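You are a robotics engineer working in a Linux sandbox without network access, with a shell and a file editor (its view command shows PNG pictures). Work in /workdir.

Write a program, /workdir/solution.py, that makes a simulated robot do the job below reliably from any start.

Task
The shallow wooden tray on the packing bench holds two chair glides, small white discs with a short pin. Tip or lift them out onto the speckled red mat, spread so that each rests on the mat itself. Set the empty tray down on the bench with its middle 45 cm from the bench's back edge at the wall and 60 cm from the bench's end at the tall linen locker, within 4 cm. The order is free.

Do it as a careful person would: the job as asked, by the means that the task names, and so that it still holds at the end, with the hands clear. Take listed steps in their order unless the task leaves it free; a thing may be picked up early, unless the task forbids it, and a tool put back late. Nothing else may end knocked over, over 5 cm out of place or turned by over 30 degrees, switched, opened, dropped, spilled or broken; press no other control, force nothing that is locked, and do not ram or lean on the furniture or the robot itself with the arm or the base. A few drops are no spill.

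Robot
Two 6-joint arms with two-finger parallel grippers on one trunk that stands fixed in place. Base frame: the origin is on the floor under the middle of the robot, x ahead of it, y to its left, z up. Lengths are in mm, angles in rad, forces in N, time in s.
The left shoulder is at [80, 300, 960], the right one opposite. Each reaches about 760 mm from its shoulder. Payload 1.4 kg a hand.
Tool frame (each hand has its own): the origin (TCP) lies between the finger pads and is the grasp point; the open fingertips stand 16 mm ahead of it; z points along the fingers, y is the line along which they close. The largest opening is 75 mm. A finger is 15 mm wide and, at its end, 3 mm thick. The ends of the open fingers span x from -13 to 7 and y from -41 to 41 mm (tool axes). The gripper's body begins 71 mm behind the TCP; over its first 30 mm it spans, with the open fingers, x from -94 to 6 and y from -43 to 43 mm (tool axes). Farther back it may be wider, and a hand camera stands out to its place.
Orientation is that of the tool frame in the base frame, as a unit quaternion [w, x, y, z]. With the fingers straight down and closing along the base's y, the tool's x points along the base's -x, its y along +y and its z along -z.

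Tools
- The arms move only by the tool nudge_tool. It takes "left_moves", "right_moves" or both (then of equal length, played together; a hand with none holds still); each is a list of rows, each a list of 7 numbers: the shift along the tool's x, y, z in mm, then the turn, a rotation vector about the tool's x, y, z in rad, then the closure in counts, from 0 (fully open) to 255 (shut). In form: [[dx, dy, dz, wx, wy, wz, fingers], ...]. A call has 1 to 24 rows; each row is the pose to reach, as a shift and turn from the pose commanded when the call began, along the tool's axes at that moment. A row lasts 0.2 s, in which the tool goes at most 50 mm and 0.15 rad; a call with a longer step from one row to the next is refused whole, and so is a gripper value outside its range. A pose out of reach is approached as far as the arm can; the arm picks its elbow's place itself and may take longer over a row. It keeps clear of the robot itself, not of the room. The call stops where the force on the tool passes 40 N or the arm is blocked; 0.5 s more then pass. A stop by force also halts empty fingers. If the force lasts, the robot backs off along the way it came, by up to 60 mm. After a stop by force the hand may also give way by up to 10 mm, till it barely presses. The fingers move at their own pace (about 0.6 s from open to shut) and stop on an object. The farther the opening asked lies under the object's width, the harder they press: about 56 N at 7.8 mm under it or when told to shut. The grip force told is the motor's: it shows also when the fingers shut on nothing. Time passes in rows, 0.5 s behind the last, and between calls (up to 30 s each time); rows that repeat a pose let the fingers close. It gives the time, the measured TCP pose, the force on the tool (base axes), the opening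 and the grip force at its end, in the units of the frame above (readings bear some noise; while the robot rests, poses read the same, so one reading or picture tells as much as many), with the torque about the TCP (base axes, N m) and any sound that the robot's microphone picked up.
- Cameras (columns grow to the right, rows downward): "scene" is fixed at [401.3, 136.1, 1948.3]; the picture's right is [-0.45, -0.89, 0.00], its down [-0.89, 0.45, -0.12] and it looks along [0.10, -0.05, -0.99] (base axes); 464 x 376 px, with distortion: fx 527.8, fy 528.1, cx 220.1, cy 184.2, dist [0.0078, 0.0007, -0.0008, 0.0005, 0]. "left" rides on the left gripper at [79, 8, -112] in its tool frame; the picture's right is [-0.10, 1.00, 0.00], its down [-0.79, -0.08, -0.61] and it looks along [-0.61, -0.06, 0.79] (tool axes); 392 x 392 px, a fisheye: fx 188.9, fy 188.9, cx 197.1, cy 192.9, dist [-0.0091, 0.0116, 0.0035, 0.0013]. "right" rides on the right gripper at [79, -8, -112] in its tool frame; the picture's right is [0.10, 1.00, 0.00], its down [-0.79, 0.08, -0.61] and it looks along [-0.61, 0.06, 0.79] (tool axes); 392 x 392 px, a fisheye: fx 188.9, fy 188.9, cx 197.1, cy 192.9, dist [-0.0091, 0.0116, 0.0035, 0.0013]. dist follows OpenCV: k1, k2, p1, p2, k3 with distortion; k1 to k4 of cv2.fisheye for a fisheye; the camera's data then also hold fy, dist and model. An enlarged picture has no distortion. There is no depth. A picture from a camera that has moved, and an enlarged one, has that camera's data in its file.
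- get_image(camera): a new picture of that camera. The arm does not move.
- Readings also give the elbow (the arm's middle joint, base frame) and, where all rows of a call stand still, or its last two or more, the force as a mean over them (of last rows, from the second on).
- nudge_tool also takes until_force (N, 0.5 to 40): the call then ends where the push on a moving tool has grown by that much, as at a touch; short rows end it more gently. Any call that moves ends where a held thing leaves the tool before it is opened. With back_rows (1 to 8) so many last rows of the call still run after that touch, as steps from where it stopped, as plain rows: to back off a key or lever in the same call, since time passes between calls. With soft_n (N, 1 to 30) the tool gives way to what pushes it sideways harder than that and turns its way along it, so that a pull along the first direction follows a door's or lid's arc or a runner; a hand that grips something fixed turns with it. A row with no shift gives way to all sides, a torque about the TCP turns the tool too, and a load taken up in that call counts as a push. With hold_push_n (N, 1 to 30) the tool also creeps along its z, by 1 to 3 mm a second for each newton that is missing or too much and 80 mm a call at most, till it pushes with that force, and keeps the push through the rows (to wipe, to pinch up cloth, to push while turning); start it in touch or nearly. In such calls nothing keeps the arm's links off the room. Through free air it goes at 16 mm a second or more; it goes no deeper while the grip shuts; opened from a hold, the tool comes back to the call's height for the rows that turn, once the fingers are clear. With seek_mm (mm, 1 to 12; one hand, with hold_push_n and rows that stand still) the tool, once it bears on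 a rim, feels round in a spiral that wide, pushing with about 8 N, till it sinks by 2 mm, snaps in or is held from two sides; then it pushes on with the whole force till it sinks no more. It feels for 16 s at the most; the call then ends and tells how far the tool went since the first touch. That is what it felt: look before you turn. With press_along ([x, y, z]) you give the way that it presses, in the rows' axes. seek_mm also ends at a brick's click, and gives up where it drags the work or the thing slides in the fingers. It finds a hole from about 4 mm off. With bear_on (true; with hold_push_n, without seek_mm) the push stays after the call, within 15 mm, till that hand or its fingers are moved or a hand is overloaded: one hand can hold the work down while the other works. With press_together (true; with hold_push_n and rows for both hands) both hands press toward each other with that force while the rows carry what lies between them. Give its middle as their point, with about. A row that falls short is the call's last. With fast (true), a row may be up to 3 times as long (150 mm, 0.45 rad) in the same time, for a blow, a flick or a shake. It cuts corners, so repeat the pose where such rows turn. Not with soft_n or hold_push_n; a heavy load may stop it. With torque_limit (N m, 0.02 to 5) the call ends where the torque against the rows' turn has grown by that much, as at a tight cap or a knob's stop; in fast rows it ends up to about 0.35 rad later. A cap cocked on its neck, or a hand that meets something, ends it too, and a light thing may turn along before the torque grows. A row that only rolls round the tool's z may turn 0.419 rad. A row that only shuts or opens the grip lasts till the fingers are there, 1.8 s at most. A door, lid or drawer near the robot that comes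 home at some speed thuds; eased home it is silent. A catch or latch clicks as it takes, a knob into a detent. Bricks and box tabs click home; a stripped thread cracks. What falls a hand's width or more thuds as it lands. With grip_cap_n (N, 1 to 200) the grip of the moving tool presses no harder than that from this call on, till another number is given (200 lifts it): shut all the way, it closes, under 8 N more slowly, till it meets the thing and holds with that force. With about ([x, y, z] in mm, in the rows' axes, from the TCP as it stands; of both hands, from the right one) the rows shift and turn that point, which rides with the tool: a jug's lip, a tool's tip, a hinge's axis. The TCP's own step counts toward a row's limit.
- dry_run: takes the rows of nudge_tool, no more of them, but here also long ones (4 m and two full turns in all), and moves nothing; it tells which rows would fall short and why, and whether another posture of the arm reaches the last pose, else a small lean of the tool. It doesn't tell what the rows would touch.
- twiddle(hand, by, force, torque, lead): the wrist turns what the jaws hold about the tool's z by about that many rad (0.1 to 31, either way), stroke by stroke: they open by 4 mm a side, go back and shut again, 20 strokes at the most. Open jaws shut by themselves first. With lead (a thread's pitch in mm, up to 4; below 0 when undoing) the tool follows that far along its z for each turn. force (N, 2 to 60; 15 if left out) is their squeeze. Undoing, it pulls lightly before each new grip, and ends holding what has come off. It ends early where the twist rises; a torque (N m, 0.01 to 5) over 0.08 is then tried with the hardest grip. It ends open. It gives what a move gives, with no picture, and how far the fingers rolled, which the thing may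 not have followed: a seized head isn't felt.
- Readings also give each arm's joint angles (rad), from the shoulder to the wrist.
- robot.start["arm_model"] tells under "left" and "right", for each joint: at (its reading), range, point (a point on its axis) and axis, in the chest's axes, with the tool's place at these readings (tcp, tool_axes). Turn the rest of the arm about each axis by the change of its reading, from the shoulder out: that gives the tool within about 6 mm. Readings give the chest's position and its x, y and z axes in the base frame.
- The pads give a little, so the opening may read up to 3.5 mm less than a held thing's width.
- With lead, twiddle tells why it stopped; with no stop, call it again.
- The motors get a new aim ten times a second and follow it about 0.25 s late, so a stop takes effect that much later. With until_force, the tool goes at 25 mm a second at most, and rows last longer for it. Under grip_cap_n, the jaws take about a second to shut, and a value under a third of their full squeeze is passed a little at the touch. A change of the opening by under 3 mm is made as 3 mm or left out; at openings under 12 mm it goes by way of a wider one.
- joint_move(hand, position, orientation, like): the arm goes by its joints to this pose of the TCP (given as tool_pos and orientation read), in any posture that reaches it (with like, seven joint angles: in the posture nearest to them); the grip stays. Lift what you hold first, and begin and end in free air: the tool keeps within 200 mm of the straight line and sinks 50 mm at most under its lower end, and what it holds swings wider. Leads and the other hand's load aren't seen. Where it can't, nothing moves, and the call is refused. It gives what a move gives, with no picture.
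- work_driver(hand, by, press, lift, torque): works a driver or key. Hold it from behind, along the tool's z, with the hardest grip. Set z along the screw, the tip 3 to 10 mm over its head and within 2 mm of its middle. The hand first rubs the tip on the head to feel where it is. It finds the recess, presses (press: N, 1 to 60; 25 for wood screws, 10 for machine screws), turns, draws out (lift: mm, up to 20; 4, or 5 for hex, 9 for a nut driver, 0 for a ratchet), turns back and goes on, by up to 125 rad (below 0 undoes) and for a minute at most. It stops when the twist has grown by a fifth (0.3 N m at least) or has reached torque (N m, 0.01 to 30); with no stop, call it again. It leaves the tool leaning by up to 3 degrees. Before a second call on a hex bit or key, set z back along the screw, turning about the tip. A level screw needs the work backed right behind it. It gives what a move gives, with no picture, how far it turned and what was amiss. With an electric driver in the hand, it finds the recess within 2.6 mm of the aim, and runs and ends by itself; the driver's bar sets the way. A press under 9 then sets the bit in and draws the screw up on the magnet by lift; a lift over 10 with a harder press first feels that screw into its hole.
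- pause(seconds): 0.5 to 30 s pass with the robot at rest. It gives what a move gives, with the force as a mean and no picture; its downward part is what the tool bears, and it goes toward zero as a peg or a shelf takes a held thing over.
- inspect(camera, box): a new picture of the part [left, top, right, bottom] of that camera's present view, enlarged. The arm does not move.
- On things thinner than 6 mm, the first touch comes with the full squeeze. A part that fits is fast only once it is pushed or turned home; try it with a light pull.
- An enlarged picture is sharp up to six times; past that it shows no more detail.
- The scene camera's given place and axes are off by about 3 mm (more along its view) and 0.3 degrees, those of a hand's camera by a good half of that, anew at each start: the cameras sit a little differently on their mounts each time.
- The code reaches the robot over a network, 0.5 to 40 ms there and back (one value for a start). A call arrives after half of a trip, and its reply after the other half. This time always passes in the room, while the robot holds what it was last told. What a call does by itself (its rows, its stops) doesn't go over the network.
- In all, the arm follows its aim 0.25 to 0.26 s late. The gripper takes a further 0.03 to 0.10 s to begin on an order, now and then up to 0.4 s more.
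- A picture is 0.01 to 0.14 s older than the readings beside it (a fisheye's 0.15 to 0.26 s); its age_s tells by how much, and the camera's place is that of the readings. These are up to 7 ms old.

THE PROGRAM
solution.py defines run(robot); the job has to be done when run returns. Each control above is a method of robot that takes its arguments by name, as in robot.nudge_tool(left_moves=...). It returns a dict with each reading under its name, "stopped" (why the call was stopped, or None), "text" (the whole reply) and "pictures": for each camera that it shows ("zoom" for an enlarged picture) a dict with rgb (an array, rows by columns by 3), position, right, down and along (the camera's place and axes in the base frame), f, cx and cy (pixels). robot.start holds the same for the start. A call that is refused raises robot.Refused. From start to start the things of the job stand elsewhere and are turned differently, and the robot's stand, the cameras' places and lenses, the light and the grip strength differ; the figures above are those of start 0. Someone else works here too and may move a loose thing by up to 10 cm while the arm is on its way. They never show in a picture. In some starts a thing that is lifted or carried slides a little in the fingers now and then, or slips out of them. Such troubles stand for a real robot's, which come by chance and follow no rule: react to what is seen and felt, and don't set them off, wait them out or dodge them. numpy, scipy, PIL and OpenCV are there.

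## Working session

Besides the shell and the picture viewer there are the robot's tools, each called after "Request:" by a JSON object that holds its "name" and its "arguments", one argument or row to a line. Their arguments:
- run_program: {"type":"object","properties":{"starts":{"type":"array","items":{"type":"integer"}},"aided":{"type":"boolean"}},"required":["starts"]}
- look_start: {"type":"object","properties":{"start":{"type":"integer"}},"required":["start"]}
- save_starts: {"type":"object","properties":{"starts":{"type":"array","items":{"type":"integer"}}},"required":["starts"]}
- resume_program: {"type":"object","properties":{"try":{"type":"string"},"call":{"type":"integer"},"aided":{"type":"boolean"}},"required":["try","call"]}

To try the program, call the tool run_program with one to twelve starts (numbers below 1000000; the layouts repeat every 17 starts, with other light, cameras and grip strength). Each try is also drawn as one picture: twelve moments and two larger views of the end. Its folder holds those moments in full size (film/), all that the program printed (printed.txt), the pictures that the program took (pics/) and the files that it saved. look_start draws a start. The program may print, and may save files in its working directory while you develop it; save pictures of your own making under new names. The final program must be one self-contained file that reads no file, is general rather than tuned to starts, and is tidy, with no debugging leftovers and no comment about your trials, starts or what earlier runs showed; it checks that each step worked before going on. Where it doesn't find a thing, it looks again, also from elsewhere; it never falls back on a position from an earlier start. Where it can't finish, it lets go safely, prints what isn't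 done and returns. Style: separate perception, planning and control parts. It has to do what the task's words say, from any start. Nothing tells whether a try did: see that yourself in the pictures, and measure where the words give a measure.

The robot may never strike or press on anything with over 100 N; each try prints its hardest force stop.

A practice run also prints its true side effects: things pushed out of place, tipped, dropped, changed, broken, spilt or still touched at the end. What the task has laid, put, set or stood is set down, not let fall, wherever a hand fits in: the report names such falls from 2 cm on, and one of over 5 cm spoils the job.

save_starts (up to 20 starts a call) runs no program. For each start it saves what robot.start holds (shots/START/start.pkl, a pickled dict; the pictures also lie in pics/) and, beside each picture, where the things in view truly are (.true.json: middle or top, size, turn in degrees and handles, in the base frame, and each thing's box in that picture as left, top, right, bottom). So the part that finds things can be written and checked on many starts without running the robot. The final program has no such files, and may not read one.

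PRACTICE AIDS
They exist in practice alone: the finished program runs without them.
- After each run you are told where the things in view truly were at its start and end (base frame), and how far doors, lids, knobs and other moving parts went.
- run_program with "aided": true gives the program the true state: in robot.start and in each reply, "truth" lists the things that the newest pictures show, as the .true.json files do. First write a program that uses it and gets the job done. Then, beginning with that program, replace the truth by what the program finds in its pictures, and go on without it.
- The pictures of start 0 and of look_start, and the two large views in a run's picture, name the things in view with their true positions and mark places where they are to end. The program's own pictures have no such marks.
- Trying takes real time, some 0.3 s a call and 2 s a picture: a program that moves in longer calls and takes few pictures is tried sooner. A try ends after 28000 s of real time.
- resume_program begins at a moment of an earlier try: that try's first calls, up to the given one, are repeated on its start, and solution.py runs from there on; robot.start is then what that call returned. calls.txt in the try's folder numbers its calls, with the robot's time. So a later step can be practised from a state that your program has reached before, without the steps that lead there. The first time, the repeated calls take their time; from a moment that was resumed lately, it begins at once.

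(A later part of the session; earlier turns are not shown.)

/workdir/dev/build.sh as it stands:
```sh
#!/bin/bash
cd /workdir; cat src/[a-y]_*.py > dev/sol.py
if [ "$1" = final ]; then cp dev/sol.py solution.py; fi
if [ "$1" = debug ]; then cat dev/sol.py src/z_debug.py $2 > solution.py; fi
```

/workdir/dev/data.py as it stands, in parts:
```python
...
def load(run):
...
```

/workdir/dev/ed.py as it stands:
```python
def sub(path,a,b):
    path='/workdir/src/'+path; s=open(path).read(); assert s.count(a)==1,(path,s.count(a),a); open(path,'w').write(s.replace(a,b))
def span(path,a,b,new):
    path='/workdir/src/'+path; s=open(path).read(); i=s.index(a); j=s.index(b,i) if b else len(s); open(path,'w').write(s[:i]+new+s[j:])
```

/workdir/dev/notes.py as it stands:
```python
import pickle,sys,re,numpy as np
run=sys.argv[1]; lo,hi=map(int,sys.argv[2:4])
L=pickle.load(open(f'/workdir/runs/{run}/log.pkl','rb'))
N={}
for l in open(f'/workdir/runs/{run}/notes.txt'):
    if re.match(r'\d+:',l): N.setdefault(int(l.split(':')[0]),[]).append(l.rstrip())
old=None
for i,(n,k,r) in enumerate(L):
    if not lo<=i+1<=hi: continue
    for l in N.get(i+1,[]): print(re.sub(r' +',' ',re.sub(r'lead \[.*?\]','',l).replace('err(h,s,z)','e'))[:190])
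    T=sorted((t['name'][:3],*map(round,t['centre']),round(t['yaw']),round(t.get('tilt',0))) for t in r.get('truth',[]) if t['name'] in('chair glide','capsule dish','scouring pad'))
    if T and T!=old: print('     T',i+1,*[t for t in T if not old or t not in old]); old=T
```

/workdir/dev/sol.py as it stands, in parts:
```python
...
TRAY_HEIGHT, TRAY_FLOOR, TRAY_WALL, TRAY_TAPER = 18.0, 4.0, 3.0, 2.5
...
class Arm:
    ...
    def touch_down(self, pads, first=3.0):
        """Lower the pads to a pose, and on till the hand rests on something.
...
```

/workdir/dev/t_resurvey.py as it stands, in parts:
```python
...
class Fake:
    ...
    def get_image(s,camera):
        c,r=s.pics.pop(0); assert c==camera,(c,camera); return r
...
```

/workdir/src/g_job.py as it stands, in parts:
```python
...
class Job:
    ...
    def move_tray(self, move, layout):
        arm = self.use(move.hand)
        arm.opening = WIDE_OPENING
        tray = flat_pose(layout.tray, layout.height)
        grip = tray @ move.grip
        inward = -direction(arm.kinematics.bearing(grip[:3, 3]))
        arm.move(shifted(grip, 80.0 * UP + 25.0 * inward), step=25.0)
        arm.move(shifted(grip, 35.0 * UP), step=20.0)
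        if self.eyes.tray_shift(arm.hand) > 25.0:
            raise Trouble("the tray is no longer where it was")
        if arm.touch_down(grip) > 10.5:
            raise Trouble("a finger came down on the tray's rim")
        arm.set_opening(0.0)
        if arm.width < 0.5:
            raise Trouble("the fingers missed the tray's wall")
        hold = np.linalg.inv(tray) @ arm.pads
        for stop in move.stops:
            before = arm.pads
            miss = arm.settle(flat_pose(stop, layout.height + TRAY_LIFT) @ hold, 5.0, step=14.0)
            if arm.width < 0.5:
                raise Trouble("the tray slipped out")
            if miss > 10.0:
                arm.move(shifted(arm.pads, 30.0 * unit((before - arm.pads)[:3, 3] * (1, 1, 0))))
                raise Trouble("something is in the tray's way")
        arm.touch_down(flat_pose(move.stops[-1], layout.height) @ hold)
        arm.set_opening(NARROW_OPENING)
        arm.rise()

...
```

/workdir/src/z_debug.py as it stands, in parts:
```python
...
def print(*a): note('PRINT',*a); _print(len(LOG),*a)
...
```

Request:
{"name": "run_program", "arguments": {
  "starts": [55,72,89,61,78,95,73,67],
  "aided": true
}}

```text
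start 55: the program ran to its end; ended at 139 s after 103 calls; force stops 0; side effects: none; picture: runs/026_start55/film.png
truly, at the start (base frame, mm): chair glide middle [650.0, 59.0, 871.0], turned 90.0 degrees; scouring pad middle [613.0, -122.0, 865.0], turned -177.0 degrees; chair glide middle [650.0, -1.0, 871.0], turned 90.0 degrees; capsule dish middle [650.0, 29.0, 869.0], turned 90.0 degrees; packing bench top [620.0, 100.0, 860.0], turned -90.0 degrees; rechargeable battery middle [563.0, -331.0, 871.0], turned -90.0 degrees; rechargeable battery middle [582.0, -331.0, 871.0], turned -90.0 degrees; battery tray middle [590.0, -331.0, 867.0], turned -90.0 degrees; rechargeable battery middle [601.0, -331.0, 871.0], turned -90.0 degrees; rechargeable battery middle [620.0, -331.0, 871.0], turned -90.0 degrees; battery test key middle [685.0, -326.0, 880.0], slid to -0.0 (shut 0.0, open 2.0); battery tester middle [703.0, -291.0, 874.0], turned -90.0 degrees; refill beaker middle [610.0, 550.0, 900.0], turned -90.0 degrees; tablet drawer middle [705.0, 320.0, 727.0], slid to 0.0 (shut 0.0, open 330.0); soap drawer middle [705.0, -140.0, 727.0], slid to -0.0 (shut 0.0, open 330.0); bag sealer middle [772.0, 370.0, 902.0], turned -90.0 degrees
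truly, at the end (base frame, mm): chair glide middle [608.0, -138.0, 876.0], turned 76.0 degrees; scouring pad middle [613.0, -122.0, 864.0], turned -177.0 degrees; chair glide middle [570.0, -106.0, 876.0], turned 79.0 degrees; capsule dish middle [591.0, 218.0, 869.0], turned 90.0 degrees; packing bench top [620.0, 100.0, 860.0], turned -90.0 degrees; rechargeable battery middle [563.0, -331.0, 871.0], turned -90.0 degrees; rechargeable battery middle [582.0, -331.0, 871.0], turned -90.0 degrees; battery tray middle [590.0, -331.0, 867.0], turned -90.0 degrees; rechargeable battery middle [601.0, -331.0, 871.0], turned -90.0 degrees; rechargeable battery middle [620.0, -331.0, 871.0], turned -90.0 degrees; refill beaker middle [610.0, 550.0, 900.0], turned -90.0 degrees; battery test key middle [685.0, -326.0, 880.0], slid to -0.0 (shut 0.0, open 2.0)
truly, parts that move: battery test key slides from 0 (shut) to 2 (open) mm: -0 at the start, -0 to -0 on the way, -0 at the end; tablet drawer slides from 0 (shut) to 330 (open) mm: 0 at the start, 0 to 0 on the way, 0 at the end; soap drawer slides from 0 (shut) to 330 (open) mm: -0 at the start, -0 to -0 on the way, -0 at the end; seal time dial turns from 0 (shut) to 200 (open) degrees: 0 at the start, 0 to 0 on the way, 0 at the end; charge key slides from 0 (shut) to 2 (open) mm: -0 at the start, -0 to -0 on the way, -0 at the end; sealer arm turns from -32 (shut) to 0 (open) degrees: -32 at the start, -32 to -32 on the way, -32 at the end; refill drawer slides from 0 (shut) to 330 (open) mm: 0 at the start, 0 to 0 on the way, 0 at the end
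49 Trouble: the glide is no longer under the fingers
104 Done.

start 72: the program ran to its end; ended at 119 s after 88 calls; force stops 0; side effects: none; picture: runs/026_start72/film.png
truly, at the start (base frame, mm): chair glide middle [650.0, 59.0, 871.0], turned 90.0 degrees; scouring pad middle [613.0, -122.0, 865.0], turned -177.0 degrees; chair glide middle [650.0, -1.0, 871.0], turned 90.0 degrees; capsule dish middle [650.0, 29.0, 869.0], turned 90.0 degrees; packing bench top [620.0, 100.0, 860.0], turned -90.0 degrees; rechargeable battery middle [563.0, -331.0, 871.0], turned -90.0 degrees; rechargeable battery middle [582.0, -331.0, 871.0], turned -90.0 degrees; battery tray middle [590.0, -331.0, 867.0], turned -90.0 degrees; rechargeable battery middle [601.0, -331.0, 871.0], turned -90.0 degrees; rechargeable battery middle [620.0, -331.0, 871.0], turned -90.0 degrees; battery test key middle [685.0, -326.0, 880.0], slid to -0.0 (shut 0.0, open 2.0); battery tester middle [703.0, -291.0, 874.0], turned -90.0 degrees; refill beaker middle [610.0, 550.0, 900.0], turned -90.0 degrees; tablet drawer middle [705.0, 320.0, 727.0], slid to 0.0 (shut 0.0, open 330.0); soap drawer middle [705.0, -140.0, 727.0], slid to -0.0 (shut 0.0, open 330.0); bag sealer middle [772.0, 370.0, 902.0], turned -90.0 degrees
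truly, at the end (base frame, mm): chair glide middle [566.0, -142.0, 876.0], turned 69.0 degrees; scouring pad middle [613.0, -122.0, 864.0], turned -177.0 degrees; chair glide middle [569.0, -104.0, 876.0], turned 78.0 degrees; capsule dish middle [598.0, 226.0, 869.0], turned 90.0 degrees; packing bench top [620.0, 100.0, 860.0], turned -90.0 degrees; rechargeable battery middle [563.0, -331.0, 871.0], turned -90.0 degrees; rechargeable battery middle [582.0, -331.0, 871.0], turned -90.0 degrees; battery tray middle [590.0, -331.0, 867.0], turned -90.0 degrees; rechargeable battery middle [601.0, -331.0, 871.0], turned -90.0 degrees; rechargeable battery middle [620.0, -331.0, 871.0], turned -90.0 degrees; refill beaker middle [610.0, 550.0, 900.0], turned -90.0 degrees; battery test key middle [685.0, -326.0, 880.0], slid to -0.0 (shut 0.0, open 2.0); battery tester middle [703.0, -291.0, 874.0], turned -90.0 degrees
truly, parts that move: battery test key slides from 0 (shut) to 2 (open) mm: -0 at the start, -0 to -0 on the way, -0 at the end; tablet drawer slides from 0 (shut) to 330 (open) mm: 0 at the start, 0 to 0 on the way, 0 at the end; soap drawer slides from 0 (shut) to 330 (open) mm: -0 at the start, -0 to -0 on the way, -0 at the end; seal time dial turns from 0 (shut) to 200 (open) degrees: 0 at the start, 0 to 0 on the way, 0 at the end; sealer arm turns from -32 (shut) to 0 (open) degrees: -32 at the start, -32 to -32 on the way, -32 at the end; refill drawer slides from 0 (shut) to 330 (open) mm: 0 at the start, 0 to 0 on the way, 0 at the end
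89 Done.

start 89: the program ran to its end; ended at 132 s after 100 calls; force stops 0; side effects: none; picture: runs/026_start89/film.png
truly, at the start (base frame, mm): chair glide middle [650.0, 59.0, 871.0], turned 90.0 degrees; scouring pad middle [613.0, -122.0, 865.0], turned -177.0 degrees; chair glide middle [650.0, -1.0, 871.0], turned 90.0 degrees; capsule dish middle [650.0, 29.0, 869.0], turned 90.0 degrees; packing bench top [620.0, 100.0, 860.0], turned -90.0 degrees; rechargeable battery middle [563.0, -331.0, 871.0], turned -90.0 degrees; rechargeable battery middle [582.0, -331.0, 871.0], turned -90.0 degrees; battery tray middle [590.0, -331.0, 867.0], turned -90.0 degrees; rechargeable battery middle [601.0, -331.0, 871.0], turned -90.0 degrees; rechargeable battery middle [620.0, -331.0, 871.0], turned -90.0 degrees; battery test key middle [685.0, -326.0, 880.0], slid to -0.0 (shut 0.0, open 2.0); battery tester middle [703.0, -291.0, 874.0], turned -90.0 degrees; refill beaker middle [610.0, 550.0, 900.0], turned -90.0 degrees; tablet drawer middle [705.0, 320.0, 727.0], slid to 0.0 (shut 0.0, open 330.0); soap drawer middle [705.0, -140.0, 727.0], slid to -0.0 (shut 0.0, open 330.0); bag sealer middle [772.0, 370.0, 902.0], turned -90.0 degrees
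truly, at the end (base frame, mm): chair glide middle [607.0, -138.0, 876.0], turned 80.0 degrees; scouring pad middle [613.0, -122.0, 864.0], turned -177.0 degrees; chair glide middle [569.0, -106.0, 876.0], turned 78.0 degrees; capsule dish middle [591.0, 223.0, 869.0], turned 90.0 degrees; packing bench top [620.0, 100.0, 860.0], turned -90.0 degrees; rechargeable battery middle [563.0, -331.0, 871.0], turned -90.0 degrees; rechargeable battery middle [582.0, -331.0, 871.0], turned -90.0 degrees; battery tray middle [590.0, -331.0, 867.0], turned -90.0 degrees; rechargeable battery middle [601.0, -331.0, 871.0], turned -90.0 degrees; rechargeable battery middle [620.0, -331.0, 871.0], turned -90.0 degrees; refill beaker middle [610.0, 550.0, 900.0], turned -90.0 degrees; battery test key middle [685.0, -326.0, 880.0], slid to -0.0 (shut 0.0, open 2.0)
truly, parts that move: battery test key slides from 0 (shut) to 2 (open) mm: -0 at the start, -0 to -0 on the way, -0 at the end; tablet drawer slides from 0 (shut) to 330 (open) mm: 0 at the start, 0 to 0 on the way, 0 at the end; soap drawer slides from 0 (shut) to 330 (open) mm: -0 at the start, -0 to -0 on the way, -0 at the end; seal time dial turns from 0 (shut) to 200 (open) degrees: 0 at the start, 0 to 0 on the way, 0 at the end; charge key slides from 0 (shut) to 2 (open) mm: -0 at the start, -0 to -0 on the way, -0 at the end; sealer arm turns from -32 (shut) to 0 (open) degrees: -32 at the start, -32 to -32 on the way, -32 at the end; refill drawer slides from 0 (shut) to 330 (open) mm: 0 at the start, 0 to 0 on the way, 0 at the end
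49 Trouble: the glide is no longer under the fingers
101 Done.

start 61: the program ran to its end; ended at 148 s after 111 calls; force stops 0; side effects: none; picture: runs/026_start61/film.png
truly, at the start (base frame, mm): chair glide middle [650.0, 117.0, 871.0], turned 90.0 degrees; scouring pad middle [662.0, -95.0, 865.0], turned 173.0 degrees; chair glide middle [650.0, 57.0, 871.0], turned 90.0 degrees; capsule dish middle [650.0, 87.0, 869.0], turned 90.0 degrees; packing bench top [620.0, 150.0, 860.0], turned -90.0 degrees; rechargeable battery middle [563.0, -273.0, 871.0], turned -90.0 degrees; rechargeable battery middle [582.0, -273.0, 871.0], turned -90.0 degrees; battery tray middle [590.0, -273.0, 867.0], turned -90.0 degrees; rechargeable battery middle [601.0, -273.0, 871.0], turned -90.0 degrees; rechargeable battery middle [620.0, -273.0, 871.0], turned -90.0 degrees; battery test key middle [685.0, -268.0, 880.0], slid to -0.0 (shut 0.0, open 2.0); battery tester middle [703.0, -233.0, 874.0], turned -90.0 degrees; soap drawer middle [705.0, -90.0, 727.0], slid to -0.0 (shut 0.0, open 330.0); linen locker door middle [618.0, -660.0, 955.0], turned to 0.0 degrees (shut 0.0, open 88.0)
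truly, at the end (base frame, mm): chair glide middle [662.0, -111.0, 876.0], turned 63.0 degrees; scouring pad middle [662.0, -95.0, 864.0], turned 173.0 degrees; chair glide middle [621.0, -73.0, 876.0], turned 78.0 degrees; capsule dish middle [589.0, 275.0, 869.0], turned 91.0 degrees; packing bench top [620.0, 150.0, 860.0], turned -90.0 degrees; rechargeable battery middle [563.0, -273.0, 871.0], turned -90.0 degrees; rechargeable battery middle [582.0, -273.0, 871.0], turned -90.0 degrees; battery tray middle [590.0, -273.0, 867.0], turned -90.0 degrees; rechargeable battery middle [601.0, -273.0, 871.0], turned -90.0 degrees; rechargeable battery middle [620.0, -273.0, 871.0], turned -90.0 degrees; battery test key middle [685.0, -268.0, 880.0], slid to -0.0 (shut 0.0, open 2.0); refill beaker middle [610.0, 600.0, 900.0], turned -90.0 degrees
truly, parts that move: battery test key slides from 0 (shut) to 2 (open) mm: -0 at the start, -0 to -0 on the way, -0 at the end; soap drawer slides from 0 (shut) to 330 (open) mm: -0 at the start, -0 to -0 on the way, -0 at the end; linen locker door turns from 0 (shut) to 88 (open) degrees: 0 at the start, 0 to 0 on the way, 0 at the end; seal time dial turns from 0 (shut) to 200 (open) degrees: 0 at the start, 0 to 0 on the way, 0 at the end; charge key slides from 0 (shut) to 2 (open) mm: -0 at the start, -0 to -0 on the way, -0 at the end; tablet drawer slides from 0 (shut) to 330 (open) mm: 0 at the start, 0 to 0 on the way, 0 at the end; sealer arm turns from -32 (shut) to 0 (open) degrees: -32 at the start, -32 to -32 on the way, -32 at the end; tester contact spring slides from 0 (shut) to 4 (open) mm: -0 at the start, -0 to -0 on the way, -0 at the end
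112 Done.

start 78: the program ran to its end; ended at 178 s after 131 calls; force stops 0; side effects: none; picture: runs/026_start78/film.png
truly, at the start (base frame, mm): chair glide middle [650.0, 117.0, 871.0], turned 90.0 degrees; scouring pad middle [662.0, -95.0, 865.0], turned 173.0 degrees; chair glide middle [650.0, 57.0, 871.0], turned 90.0 degrees; capsule dish middle [650.0, 87.0, 869.0], turned 90.0 degrees; packing bench top [620.0, 150.0, 860.0], turned -90.0 degrees; rechargeable battery middle [563.0, -273.0, 871.0], turned -90.0 degrees; rechargeable battery middle [582.0, -273.0, 871.0], turned -90.0 degrees; battery tray middle [590.0, -273.0, 867.0], turned -90.0 degrees; rechargeable battery middle [601.0, -273.0, 871.0], turned -90.0 degrees; rechargeable battery middle [620.0, -273.0, 871.0], turned -90.0 degrees; battery test key middle [685.0, -268.0, 880.0], slid to -0.0 (shut 0.0, open 2.0); battery tester middle [703.0, -233.0, 874.0], turned -90.0 degrees; tablet drawer middle [705.0, 370.0, 727.0], slid to 0.0 (shut 0.0, open 330.0); refill beaker middle [610.0, 600.0, 900.0], turned -90.0 degrees; bag sealer middle [772.0, 420.0, 902.0], turned -90.0 degrees; soap drawer middle [705.0, -90.0, 727.0], slid to -0.0 (shut 0.0, open 330.0)
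truly, at the end (base frame, mm): chair glide middle [657.0, -111.0, 876.0], turned 58.0 degrees; scouring pad middle [662.0, -95.0, 864.0], turned 173.0 degrees; chair glide middle [620.0, -74.0, 876.0], turned 78.0 degrees; capsule dish middle [590.0, 273.0, 869.0], turned 90.0 degrees; packing bench top [620.0, 150.0, 860.0], turned -90.0 degrees; rechargeable battery middle [563.0, -273.0, 871.0], turned -90.0 degrees; rechargeable battery middle [582.0, -273.0, 871.0], turned -90.0 degrees; battery tray middle [590.0, -273.0, 867.0], turned -90.0 degrees; rechargeable battery middle [601.0, -273.0, 871.0], turned -90.0 degrees; rechargeable battery middle [620.0, -273.0, 871.0], turned -90.0 degrees; battery test key middle [685.0, -268.0, 880.0], slid to -0.0 (shut 0.0, open 2.0); refill beaker middle [610.0, 600.0, 900.0], turned -90.0 degrees
truly, parts that move: battery test key slides from 0 (shut) to 2 (open) mm: -0 at the start, -0 to -0 on the way, -0 at the end; tablet drawer slides from 0 (shut) to 330 (open) mm: 0 at the start, 0 to 0 on the way, 0 at the end; soap drawer slides from 0 (shut) to 330 (open) mm: -0 at the start, -0 to -0 on the way, -0 at the end; linen locker door turns from 0 (shut) to 88 (open) degrees: 0 at the start, 0 to 0 on the way, 0 at the end; seal time dial turns from 0 (shut) to 200 (open) degrees: 0 at the start, 0 to 0 on the way, 0 at the end; sealer arm turns from -32 (shut) to 0 (open) degrees: -32 at the start, -32 to -32 on the way, -32 at the end; charge key slides from 0 (shut) to 2 (open) mm: -0 at the start, -0 to -0 on the way, -0 at the end; refill drawer slides from 0 (shut) to 330 (open) mm: 0 at the start, 0 to 0 on the way, 0 at the end
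75 Trouble: the glide is no longer under the fingers
132 Done.

start 95: the program ran to its end; ended at 161 s after 123 calls; force stops 0; side effects: none; picture: runs/026_start95/film.png
truly, at the start (base frame, mm): chair glide middle [650.0, 117.0, 871.0], turned 90.0 degrees; scouring pad middle [662.0, -95.0, 865.0], turned 173.0 degrees; chair glide middle [650.0, 57.0, 871.0], turned 90.0 degrees; capsule dish middle [650.0, 87.0, 869.0], turned 90.0 degrees; packing bench top [620.0, 150.0, 860.0], turned -90.0 degrees; rechargeable battery middle [563.0, -273.0, 871.0], turned -90.0 degrees; rechargeable battery middle [582.0, -273.0, 871.0], turned -90.0 degrees; battery tray middle [590.0, -273.0, 867.0], turned -90.0 degrees; rechargeable battery middle [601.0, -273.0, 871.0], turned -90.0 degrees; rechargeable battery middle [620.0, -273.0, 871.0], turned -90.0 degrees; battery test key middle [685.0, -268.0, 880.0], slid to -0.0 (shut 0.0, open 2.0); battery tester middle [703.0, -233.0, 874.0], turned -90.0 degrees; soap drawer middle [705.0, -90.0, 727.0], slid to -0.0 (shut 0.0, open 330.0); linen locker door middle [618.0, -660.0, 955.0], turned to 0.0 degrees (shut 0.0, open 88.0)
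truly, at the end (base frame, mm): chair glide middle [653.0, -111.0, 876.0], turned 64.0 degrees; scouring pad middle [662.0, -95.0, 864.0], turned 173.0 degrees; chair glide middle [619.0, -73.0, 876.0], turned 78.0 degrees; capsule dish middle [595.0, 268.0, 869.0], turned 90.0 degrees; packing bench top [620.0, 150.0, 860.0], turned -90.0 degrees; rechargeable battery middle [563.0, -273.0, 871.0], turned -90.0 degrees; rechargeable battery middle [582.0, -273.0, 871.0], turned -90.0 degrees; battery tray middle [590.0, -273.0, 867.0], turned -90.0 degrees; rechargeable battery middle [601.0, -273.0, 871.0], turned -90.0 degrees; rechargeable battery middle [620.0, -273.0, 871.0], turned -90.0 degrees; battery test key middle [685.0, -268.0, 880.0], slid to -0.0 (shut 0.0, open 2.0); refill beaker middle [610.0, 600.0, 900.0], turned -90.0 degrees
truly, parts that move: battery test key slides from 0 (shut) to 2 (open) mm: -0 at the start, -0 to -0 on the way, -0 at the end; soap drawer slides from 0 (shut) to 330 (open) mm: -0 at the start, -0 to -0 on the way, -0 at the end; linen locker door turns from 0 (shut) to 88 (open) degrees: 0 at the start, 0 to 0 on the way, 0 at the end; seal time dial turns from 0 (shut) to 200 (open) degrees: 0 at the start, 0 to 0 on the way, 0 at the end; tablet drawer slides from 0 (shut) to 330 (open) mm: 0 at the start, 0 to 0 on the way, 0 at the end; charge key slides from 0 (shut) to 2 (open) mm: -0 at the start, -0 to -0 on the way, -0 at the end; sealer arm turns from -32 (shut) to 0 (open) degrees: -32 at the start, -32 to -32 on the way, -32 at the end; refill drawer slides from 0 (shut) to 330 (open) mm: 0 at the start, 0 to 0 on the way, 0 at the end
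26 Trouble: the glide is no longer under the fingers
124 Done.

start 73: the program ran to its end; ended at 160 s after 115 calls; force stops 0; side effects: none; picture: runs/026_start73/film.png
truly, at the start (base frame, mm): chair glide middle [600.0, 68.0, 871.0], turned 90.0 degrees; scouring pad middle [609.0, -158.0, 865.0], turned 179.0 degrees; chair glide middle [600.0, 8.0, 871.0], turned 90.0 degrees; capsule dish middle [600.0, 38.0, 869.0], turned 90.0 degrees; packing bench top [570.0, 100.0, 860.0], turned -90.0 degrees; rechargeable battery middle [513.0, -322.0, 871.0], turned -90.0 degrees; rechargeable battery middle [532.0, -322.0, 871.0], turned -90.0 degrees; battery tray middle [540.0, -322.0, 867.0], turned -90.0 degrees; rechargeable battery middle [551.0, -322.0, 871.0], turned -90.0 degrees; rechargeable battery middle [570.0, -322.0, 871.0], turned -90.0 degrees; battery test key middle [635.0, -317.0, 880.0], slid to -0.0 (shut 0.0, open 2.0); battery tester middle [653.0, -282.0, 874.0], turned -90.0 degrees; refill beaker middle [560.0, 550.0, 900.0], turned -90.0 degrees; tablet drawer middle [655.0, 320.0, 727.0], slid to 0.0 (shut 0.0, open 330.0); soap drawer middle [655.0, -140.0, 727.0], slid to -0.0 (shut 0.0, open 330.0); bag sealer middle [722.0, 370.0, 902.0], turned -90.0 degrees
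truly, at the end (base frame, mm): chair glide middle [616.0, -145.0, 876.0], turned 83.0 degrees; scouring pad middle [609.0, -158.0, 864.0], turned 179.0 degrees; chair glide middle [572.0, -173.0, 876.0], turned 74.0 degrees; capsule dish middle [547.0, 218.0, 869.0], turned 90.0 degrees; packing bench top [570.0, 100.0, 860.0], turned -90.0 degrees; rechargeable battery middle [513.0, -322.0, 871.0], turned -90.0 degrees; rechargeable battery middle [532.0, -322.0, 871.0], turned -90.0 degrees; battery tray middle [540.0, -322.0, 867.0], turned -90.0 degrees; rechargeable battery middle [551.0, -322.0, 871.0], turned -90.0 degrees; rechargeable battery middle [570.0, -322.0, 871.0], turned -90.0 degrees; refill beaker middle [560.0, 550.0, 900.0], turned -90.0 degrees; battery test key middle [635.0, -317.0, 880.0], slid to -0.0 (shut 0.0, open 2.0); battery tester middle [653.0, -282.0, 874.0], turned -90.0 degrees
truly, parts that move: battery test key slides from 0 (shut) to 2 (open) mm: -0 at the start, -0 to -0 on the way, -0 at the end; tablet drawer slides from 0 (shut) to 330 (open) mm: 0 at the start, 0 to 0 on the way, 0 at the end; soap drawer slides from 0 (shut) to 330 (open) mm: -0 at the start, -0 to -0 on the way, -0 at the end; charge key slides from 0 (shut) to 2 (open) mm: -0 at the start, -0 to -0 on the way, -0 at the end; seal time dial turns from 0 (shut) to 200 (open) degrees: 0 at the start, 0 to 0 on the way, 0 at the end; sealer arm turns from -32 (shut) to 0 (open) degrees: -32 at the start, -32 to -32 on the way, -32 at the end
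60 Trouble: the glide is no longer under the fingers
116 Done.

start 67: the program ran to its end; ended at 158 s after 113 calls; force stops 0; side effects: none; picture: runs/026_start67/film.png
truly, at the start (base frame, mm): chair glide middle [600.0, 70.0, 871.0], turned 90.0 degrees; scouring pad middle [610.0, -134.0, 865.0], turned -177.0 degrees; chair glide middle [600.0, 10.0, 871.0], turned 90.0 degrees; capsule dish middle [600.0, 40.0, 869.0], turned 90.0 degrees; packing bench top [570.0, 100.0, 860.0], turned -90.0 degrees; rechargeable battery middle [513.0, -320.0, 871.0], turned -90.0 degrees; rechargeable battery middle [532.0, -320.0, 871.0], turned -90.0 degrees; battery tray middle [540.0, -320.0, 867.0], turned -90.0 degrees; rechargeable battery middle [551.0, -320.0, 871.0], turned -90.0 degrees; rechargeable battery middle [570.0, -320.0, 871.0], turned -90.0 degrees; battery test key middle [635.0, -315.0, 880.0], slid to -0.0 (shut 0.0, open 2.0); battery tester middle [653.0, -280.0, 874.0], turned -90.0 degrees; refill beaker middle [560.0, 550.0, 900.0], turned -90.0 degrees; tablet drawer middle [655.0, 320.0, 727.0], slid to 0.0 (shut 0.0, open 330.0); soap drawer middle [655.0, -140.0, 727.0], slid to -0.0 (shut 0.0, open 330.0); bag sealer middle [722.0, 370.0, 902.0], turned -90.0 degrees
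truly, at the end (base frame, mm): chair glide middle [620.0, -148.0, 876.0], turned 71.0 degrees; scouring pad middle [610.0, -134.0, 864.0], turned -177.0 degrees; chair glide middle [571.0, -147.0, 876.0], turned 76.0 degrees; capsule dish middle [558.0, 231.0, 869.0], turned 90.0 degrees; packing bench top [570.0, 100.0, 860.0], turned -90.0 degrees; rechargeable battery middle [513.0, -320.0, 871.0], turned -90.0 degrees; rechargeable battery middle [532.0, -320.0, 871.0], turned -90.0 degrees; battery tray middle [540.0, -320.0, 867.0], turned -90.0 degrees; rechargeable battery middle [551.0, -320.0, 871.0], turned -90.0 degrees; rechargeable battery middle [570.0, -320.0, 871.0], turned -90.0 degrees; refill beaker middle [560.0, 550.0, 900.0], turned -90.0 degrees; battery test key middle [635.0, -315.0, 880.0], slid to -0.0 (shut 0.0, open 2.0); battery tester middle [653.0, -280.0, 874.0], turned -90.0 degrees
truly, parts that move: battery test key slides from 0 (shut) to 2 (open) mm: -0 at the start, -0 to -0 on the way, -0 at the end; tablet drawer slides from 0 (shut) to 330 (open) mm: 0 at the start, 0 to 0 on the way, 0 at the end; soap drawer slides from 0 (shut) to 330 (open) mm: -0 at the start, -0 to -0 on the way, -0 at the end; charge key slides from 0 (shut) to 2 (open) mm: -0 at the start, -0 to -0 on the way, -0 at the end; seal time dial turns from 0 (shut) to 200 (open) degrees: 0 at the start, 0 to 0 on the way, 0 at the end; sealer arm turns from -32 (shut) to 0 (open) degrees: -32 at the start, -32 to -32 on the way, -32 at the end
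31 Trouble: the glide is no longer under the fingers
114 Done.
```

```bash
cd /workdir/dev; python result.py 026; cat > t_person.py <<'E'
import pickle,glob,sys,numpy as np
for d in sorted(glob.glob(f'/workdir/runs/{sys.argv[1]}*')):
    try: L=pickle.load(open(d+'/log.pkl','rb'))
    except: continue
    old={}; out=[]
    for i,(n,k,r) in enumerate(L):
        tr=r.get('truth',[]); last=r.get('last',r)
        held=any(last.get(h+'_grip_force',0)>10 for h in('left','right'))
        for name in('chair glide','capsule dish','scouring pad'):
            P=[np.array(t['centre']) for t in tr if t['name']==name]
            if len(P)!=(2 if name=='chair glide' else 1): continue
            if name in old and not held:
                for p in P:
                    dd=[np.linalg.norm(p-q) for q in old[name]]
                    if min(dd)>6 and (name!='chair glide' or abs(p[2]-871)<1.5 ): out.append('%d %s ->%s (%.0f)'%(i+1,name[:3],p.round().astype(int).tolist(),min(dd)))
            old[name]=P
    print(d.split('/')[-1],*out,sep=' | ')
E
python t_person.py 02
```

```text
026_start55 L4 left 50,left 44H,right 47,Tl44 | tray [ -9. -12.] yaw 90 gl 34/876 32/876 | touch 0.2 0.4 6.9 -2.6 | w 6.8 6.6 2.5 | shift 15.2 | calls 104
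      49: PRINT Trouble: the glide is no longer under the fingers
026_start61 L10 left 50,left 40H,right 44,Tl40 | tray [-11.  -5.] yaw 91 gl 34/876 32/876 | touch 1.4 2.6 0.2 5.0 0.4 | w 6.5 6.5 6.8 2.4 | shift 10.4 | calls 112
026_start67 L16 right 44,right 50,right 50,Tl35 | tray [8. 1.] yaw 90 gl 35/876 35/876 | touch -3.3 -2.3 5.9 0.4 | w 6.9 7.0 2.4 | shift 17.3 | calls 114
      31: PRINT Trouble: the glide is no longer under the fingers
026_start72 L4 left 50,left 50,Tl44 | tray [-2. -4.] yaw 90 gl 27/876 30/876 | touch 0.2 1.5 3.3 -0.3 | w 7.0 7.0 2.5 | shift 10.3 | calls 89
026_start73 L5 right 40,right 47,right 44,Tl35 | tray [ -3. -12.] yaw 90 gl 37/876 34/876 | touch -4.0 0.3 9.6 -1.4 | w 6.7 6.7 2.5 | shift 13.2 | calls 116
      60: PRINT Trouble: the glide is no longer under the fingers
026_start78 L10 left 50,left 40H,right 44,right 44,Tl40 | tray [-10.  -7.] yaw 90 gl 34/876 31/876 | touch 2.1 0.5 1.9 0.7 1.6 3.6 -1.6 | w 6.6 6.2 6.6 2.3 | shift 6.5 | calls 132
      75: PRINT Trouble: the glide is no longer under the fingers
026_start89 L4 left 47,left 50,right 50,Tl40 | tray [-9. -7.] yaw 90 gl 34/876 32/876 | touch 1.5 0.1 5.0 -1.6 | w 6.9 6.9 2.5 | shift 13.3 | calls 101
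      49: PRINT Trouble: the glide is no longer under the fingers
026_start95 L10 left 50,left 50,left 40H,right 44,Tl40 | tray [ -5. -12.] yaw 90 gl 33/876 30/876 | touch 2.1 2.9 2.4 3.9 7.6 0.2 | w 6.5 6.5 6.6 2.4 | shift 7.8 | calls 124
      26: PRINT Trouble: the glide is no longer under the fingers
022_start43
022_start45
022_start46
022_start47 | 74 cap ->[540, 265, 869] (11)
022_start48
022_start49 | 91 cap ->[551, 314, 869] (11)
023_start201
023_start211
023_start214 | 24 cha ->[680, 110, 871] (31)
023_start232
023_start234 | 73 cap ->[560, 157, 869] (44)
023_start264
024_start211 | 24 cha ->[648, 165, 871] (37)
024_start264 | 34 cha ->[611, 38, 871] (51)
024_start51 | 32 cha ->[575, 49, 871] (47)
024_start53 | 33 cha ->[611, 71, 871] (38)
025_start264 | 79 cha ->[607, 123, 871] (65)
025_start55 | 36 cha ->[674, -20, 871] (31)
025_start56 | 86 cha ->[613, 14, 871] (57)
026_start55 | 47 cha ->[622, 13, 871] (54)
026_start61
026_start67 | 29 cha ->[628, 21, 871] (30)
026_start72
026_start73 | 58 cha ->[619, -11, 871] (81)
026_start78
026_start89 | 47 cha ->[639, 5, 871] (55)
026_start95 | 24 cha ->[633, 83, 871] (31)
```

```bash
cd /workdir/dev; cat > /tmp/x.py <<'E'
from ed import *
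sub('g_job.py','''        if arm.touch_down(grip) > 10.5:''','''        if arm.touch_down(grip) > TRAY_HEIGHT - TRAY_FLOOR:''')
E
PYTHONPATH=$PYTHONPATH:. python /tmp/x.py; ./build.sh debug; sed -n 45,56p ../runs/025_start55/calls.txt | cut -c1-150
```

```text
45 48.2 s nudge_tool
46 48.9 s nudge_tool
47 49.8 s nudge_tool
48 50.6 s nudge_tool
49 52.1 s nudge_tool
50 54.5 s nudge_tool
51 55.5 s joint_move
52 56.6 s pause
53 56.6 s get_image
54 57.6 s get_image
55 58.5 s joint_move
56 59.5 s pause
```

Request:
{"name": "resume_program", "arguments": {
  "try": "025_start55",
  "call": 50,
  "aided": true
}}

```text
start 55: the program ran to its end; ended at 54 s after 0 calls; force stops 0; side effects: none; picture: runs/027_start55/film.png
truly, at the start (base frame, mm): chair glide middle [650.0, 59.0, 871.0], turned 90.0 degrees; scouring pad middle [613.0, -122.0, 865.0], turned -177.0 degrees; chair glide middle [650.0, -1.0, 871.0], turned 90.0 degrees; capsule dish middle [650.0, 29.0, 869.0], turned 90.0 degrees; packing bench top [620.0, 100.0, 860.0], turned -90.0 degrees; rechargeable battery middle [563.0, -331.0, 871.0], turned -90.0 degrees; rechargeable battery middle [582.0, -331.0, 871.0], turned -90.0 degrees; battery tray middle [590.0, -331.0, 867.0], turned -90.0 degrees; rechargeable battery middle [601.0, -331.0, 871.0], turned -90.0 degrees; rechargeable battery middle [620.0, -331.0, 871.0], turned -90.0 degrees; battery test key middle [685.0, -326.0, 880.0], slid to -0.0 (shut 0.0, open 2.0); battery tester middle [703.0, -291.0, 874.0], turned -90.0 degrees; refill beaker middle [610.0, 550.0, 900.0], turned -90.0 degrees; tablet drawer middle [705.0, 320.0, 727.0], slid to 0.0 (shut 0.0, open 330.0); soap drawer middle [705.0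, -140.0, 727.0], slid to -0.0 (shut 0.0, open 330.0); bag sealer middle [772.0, 370.0, 902.0], turned -90.0 degrees
truly, at the end (base frame, mm): chair glide middle [650.0, 59.0, 871.0], turned 90.0 degrees; scouring pad middle [613.0, -122.0, 865.0], turned -177.0 degrees; chair glide middle [674.0, -20.0, 871.0], turned 91.0 degrees; capsule dish middle [650.0, 29.0, 869.0], turned 90.0 degrees; packing bench top [620.0, 100.0, 860.0], turned -90.0 degrees; host's key card middle [800.0, -91.0, 861.0], turned 90.0 degrees; soap drawer middle [705.0, -140.0, 727.0], slid to -0.0 (shut 0.0, open 330.0); rechargeable battery middle [563.0, -331.0, 871.0], turned -90.0 degrees; seal time dial middle [850.0, 214.0, 886.0], turned to 0.0 degrees (shut 0.0, open 200.0); rechargeable battery middle [582.0, -331.0, 871.0], turned -90.0 degrees; battery tester middle [703.0, -291.0, 874.0], turned -90.0 degrees; battery tray middle [590.0, -331.0, 867.0], turned -90.0 degrees; rechargeable battery middle [601.0, -331.0, 871.0], turned -90.0 degrees; rechargeable battery middle [620.0, -331.0, 871.0], turned -90.0 degrees; battery test key middle [685.0, -326.0, 880.0], slid to -0.0 (shut 0.0, open 2.0); welcome kit pouch middle [950.0, 59.0, 869.0], turned 90.0 degrees
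truly, parts that move: battery test key slides from 0 (shut) to 2 (open) mm: -0 at the start, -0 to -0 on the way, -0 at the end; tablet drawer slides from 0 (shut) to 330 (open) mm: 0 at the start, 0 to 0 on the way, 0 at the end; soap drawer slides from 0 (shut) to 330 (open) mm: -0 at the start, -0 to -0 on the way, -0 at the end; sealer arm turns from -32 (shut) to 0 (open) degrees: -32 at the start, -32 to -32 on the way, -32 at the end; seal time dial turns from 0 (shut) to 200 (open) degrees: 0 at the start, 0 to 0 on the way, 0 at the end
Traceback (most recent call last):
  File "solution.py", line 1436, in run
    try: _run(_Spy(robot))
         ~~~~^^^^^^^^^^^^^
  File "solution.py", line 1390, in run
    Job(robot).run()
    ~~~^^^^^^^
  File "solution.py", line 1179, in __init__
    self.eyes = Eyes(robot)
                ~~~~^^^^^^^
  File "solution.py", line 731, in __init__
    self.mounts = {hand: np.linalg.inv(tool_pose(robot.start, hand)) @ camera_pose(pictures[hand])
                                                                                   ~~~~~~~~^^^^^^
KeyError: 'left'
```

```bash
cd /workdir/dev; cat > x_resume.py <<'E'

_run2=run
def run(robot):
    robot.joint_move(hand='left',position=[396.,300.,1000.],orientation=[0,0,1,0])
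    robot.joint_move(hand='right',position=[396.,-300.,1000.],orientation=[0,0,1,0])
    robot.joint_move(hand='left',position=[396.,300.,890.],orientation=[0,0,1,0])
    robot.joint_move(hand='right',position=[396.,-300.,890.],orientation=[0,0,1,0])
    r=robot.nudge_tool(left_moves=[[0]*7]*4,right_moves=[[0]*7]*4)
    s=dict(robot.start); s.update(r); s['pictures']={c:robot.get_image(camera=c)['pictures'][c] for c in('scene','left','right')}
    robot.start.update(s)
    _run2(robot)
E
./build.sh debug dev/x_resume.py
```

```text
(no output)
```

Request:
{"name": "resume_program", "arguments": {
  "try": "025_start55",
  "call": 50,
  "aided": true
}}

```text
start 55: the program ran to its end; ended at 214 s after 120 calls; force stops 0; side effects: none; picture: runs/028_start55/film.png
truly, at the start (base frame, mm): chair glide middle [650.0, 59.0, 871.0], turned 90.0 degrees; scouring pad middle [613.0, -122.0, 865.0], turned -177.0 degrees; chair glide middle [650.0, -1.0, 871.0], turned 90.0 degrees; capsule dish middle [650.0, 29.0, 869.0], turned 90.0 degrees; packing bench top [620.0, 100.0, 860.0], turned -90.0 degrees; rechargeable battery middle [563.0, -331.0, 871.0], turned -90.0 degrees; rechargeable battery middle [582.0, -331.0, 871.0], turned -90.0 degrees; battery tray middle [590.0, -331.0, 867.0], turned -90.0 degrees; rechargeable battery middle [601.0, -331.0, 871.0], turned -90.0 degrees; rechargeable battery middle [620.0, -331.0, 871.0], turned -90.0 degrees; battery test key middle [685.0, -326.0, 880.0], slid to -0.0 (shut 0.0, open 2.0); battery tester middle [703.0, -291.0, 874.0], turned -90.0 degrees; refill beaker middle [610.0, 550.0, 900.0], turned -90.0 degrees; tablet drawer middle [705.0, 320.0, 727.0], slid to 0.0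 (shut 0.0, open 330.0); soap drawer middle [705.0, -140.0, 727.0], slid to -0.0 (shut 0.0, open 330.0); bag sealer middle [772.0, 370.0, 902.0], turned -90.0 degrees
truly, at the end (base frame, mm): chair glide middle [573.0, -109.0, 876.0], turned 71.0 degrees; scouring pad middle [613.0, -122.0, 864.0], turned -177.0 degrees; chair glide middle [618.0, -134.0, 876.0], turned 57.0 degrees; capsule dish middle [593.0, 220.0, 869.0], turned 91.0 degrees; packing bench top [620.0, 100.0, 860.0], turned -90.0 degrees; rechargeable battery middle [563.0, -331.0, 871.0], turned -90.0 degrees; rechargeable battery middle [582.0, -331.0, 871.0], turned -90.0 degrees; battery tray middle [590.0, -331.0, 867.0], turned -90.0 degrees; rechargeable battery middle [601.0, -331.0, 871.0], turned -90.0 degrees; rechargeable battery middle [620.0, -331.0, 871.0], turned -90.0 degrees; refill beaker middle [610.0, 550.0, 900.0], turned -90.0 degrees; battery test key middle [685.0, -326.0, 880.0], slid to -0.0 (shut 0.0, open 2.0)
truly, parts that move: battery test key slides from 0 (shut) to 2 (open) mm: -0 at the start, -0 to -0 on the way, -0 at the end; tablet drawer slides from 0 (shut) to 330 (open) mm: 0 at the start, 0 to 0 on the way, 0 at the end; soap drawer slides from 0 (shut) to 330 (open) mm: -0 at the start, -0 to -0 on the way, -0 at the end; seal time dial turns from 0 (shut) to 200 (open) degrees: 0 at the start, 0 to 0 on the way, 0 at the end; charge key slides from 0 (shut) to 2 (open) mm: -0 at the start, -0 to -0 on the way, -0 at the end; sealer arm turns from -32 (shut) to 0 (open) degrees: -32 at the start, -32 to -32 on the way, -32 at the end; refill drawer slides from 0 (shut) to 330 (open) mm: 0 at the start, 0 to 0 on the way, 0 at the end; tester contact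 spring slides from 0 (shut) to 4 (open) mm: -0 at the start, -0 to -0 on the way, -0 at the end
113 Done.
```

```bash
cd /workdir/dev; python result.py 028; python notes.py 028_start55 35 120 | grep -E "PLAN|T [0-9]|touch|opening|fit|track|shift" | cut -c1-170
```

```text
028_start55 L4 left 50,left 40H,right 40,Tl44 | tray [ -7. -10.] yaw 91 gl 35/876 38/876 | touch 1.1 7.4 -2.8 2.7 0.0 | w 6.5 2.5 6.5 6.8 | shift 16.6 | calls 113
35: touch above 1.1
     T 35 ('cap', 650, 29, 869, 90, 0) ('cha', 572, -108, 876, 71, 0) ('cha', 674, -20, 871, 91, 0) ('sco', 613, -122, 864, -177, 0)
     T 36 ('cha', 572, -109, 876, 71, 0) ('sco', 613, -122, 865, -177, 0)
37: opening 15.0 -> 15.4 grip 0.1
43: PLAN tray left [-73.5 -0. 9. ] 44 [647.2 27.5 -1.6] [585.3 27.4 -1.6] [584.9 224.5 -1.6]
46: shift 16.6
47: touch above 7.4
     T 47 ('cap', 653, 28, 869, 89, 0) ('cha', 676, -20, 871, 90, 0)
     T 48 ('cap', 653, 26, 869, 89, 0) ('cha', 676, -22, 872, 90, 0)
49: opening 0.0 -> 2.5 grip 23.1
     T 50 ('cap', 648, 28, 877, 89, 2) ('cha', 672, -20, 878, 90, 2)
     T 51 ('cap', 653, 27, 885, 89, 0) ('cha', 676, -22, 887, 90, 0)
     T 52 ('cap', 591, 29, 881, 90, 1) ('cha', 615, -18, 883, 91, 1)
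     T 53 ('cap', 590, 220, 887, 91, 0) ('cha', 615, 173, 890, 92, 0)
     T 55 ('cap', 591, 220, 870, 91, 1) ('cha', 615, 172, 874, 92, 1)
     T 56 ('cha', 616, 172, 873, 92, 1)
57: touch above -2.8
     T 57 ('cap', 593, 220, 870, 91, 1) ('cha', 618, 172, 873, 92, 1)
     T 58 ('cap', 593, 220, 869, 91, 0) ('cha', 618, 171, 871, 91, 0)
59: opening 15.0 -> 15.4 grip 0.0
65: PLAN left 40H [618.8 171.5 866.6] [562.6 3.8 862.6] False
68: fit [615.9 173.9 866.6] -> [614.9 175.6 870.3] [ 0.1 -0.6] 58.0
71: track [614.9 175.6 866.6] -> [615.2 174.6 865.5] [ 0.1 -0.3] 56.0
     T 73 ('cha', 618, 172, 872, 91, 0)
74: opening 0.0 -> 6.5 grip 40.9
     T 75 ('cha', 617, 171, 898, 91, 0)
     T 76 ('cha', 564, 7, 898, 75, 1)
77: touch above 2.7
     T 77 ('cha', 567, 2, 868, 73, 1)
     T 78 ('cha', 567, 2, 867, 73, 0)
79: opening 15.0 -> 14.7 grip 0.0
85: fit [566.4 2.3 862.6] -> [565. 4.2 867. ] [-0.5 -1. ] 56.0
86: PLAN right 40 [566.4 2.3 862.6] [ 613.3 -140.2 871.6] True
92: fit [563.6 -6.1 862.6] -> [565.1 -4.6 863.5] [ 0.4 -1. ] 67.0
95: track [565.1 -4.6 862.6] -> [566.3 -5.8 861.7] [ 0.5 -1. ] 67.5
     T 96 ('cha', 568, 2, 867, 73, 0)
     T 97 ('cha', 568, 3, 868, 73, 0)
98: opening 0.0 -> 6.8 grip 44.6
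     T 99 ('cha', 567, 3, 899, 73, 0)
     T 100 ('cha', 614, -133, 903, 58, 1)
102: touch above 0.0
     T 102 ('cha', 573, -109, 876, 71, 0) ('cha', 618, -133, 876, 58, 0) ('sco', 613, -122, 864, -177, 0)
     T 103 ('cha', 618, -134, 876, 57, 0)
104: opening 15.0 -> 14.7 grip 0.1
```

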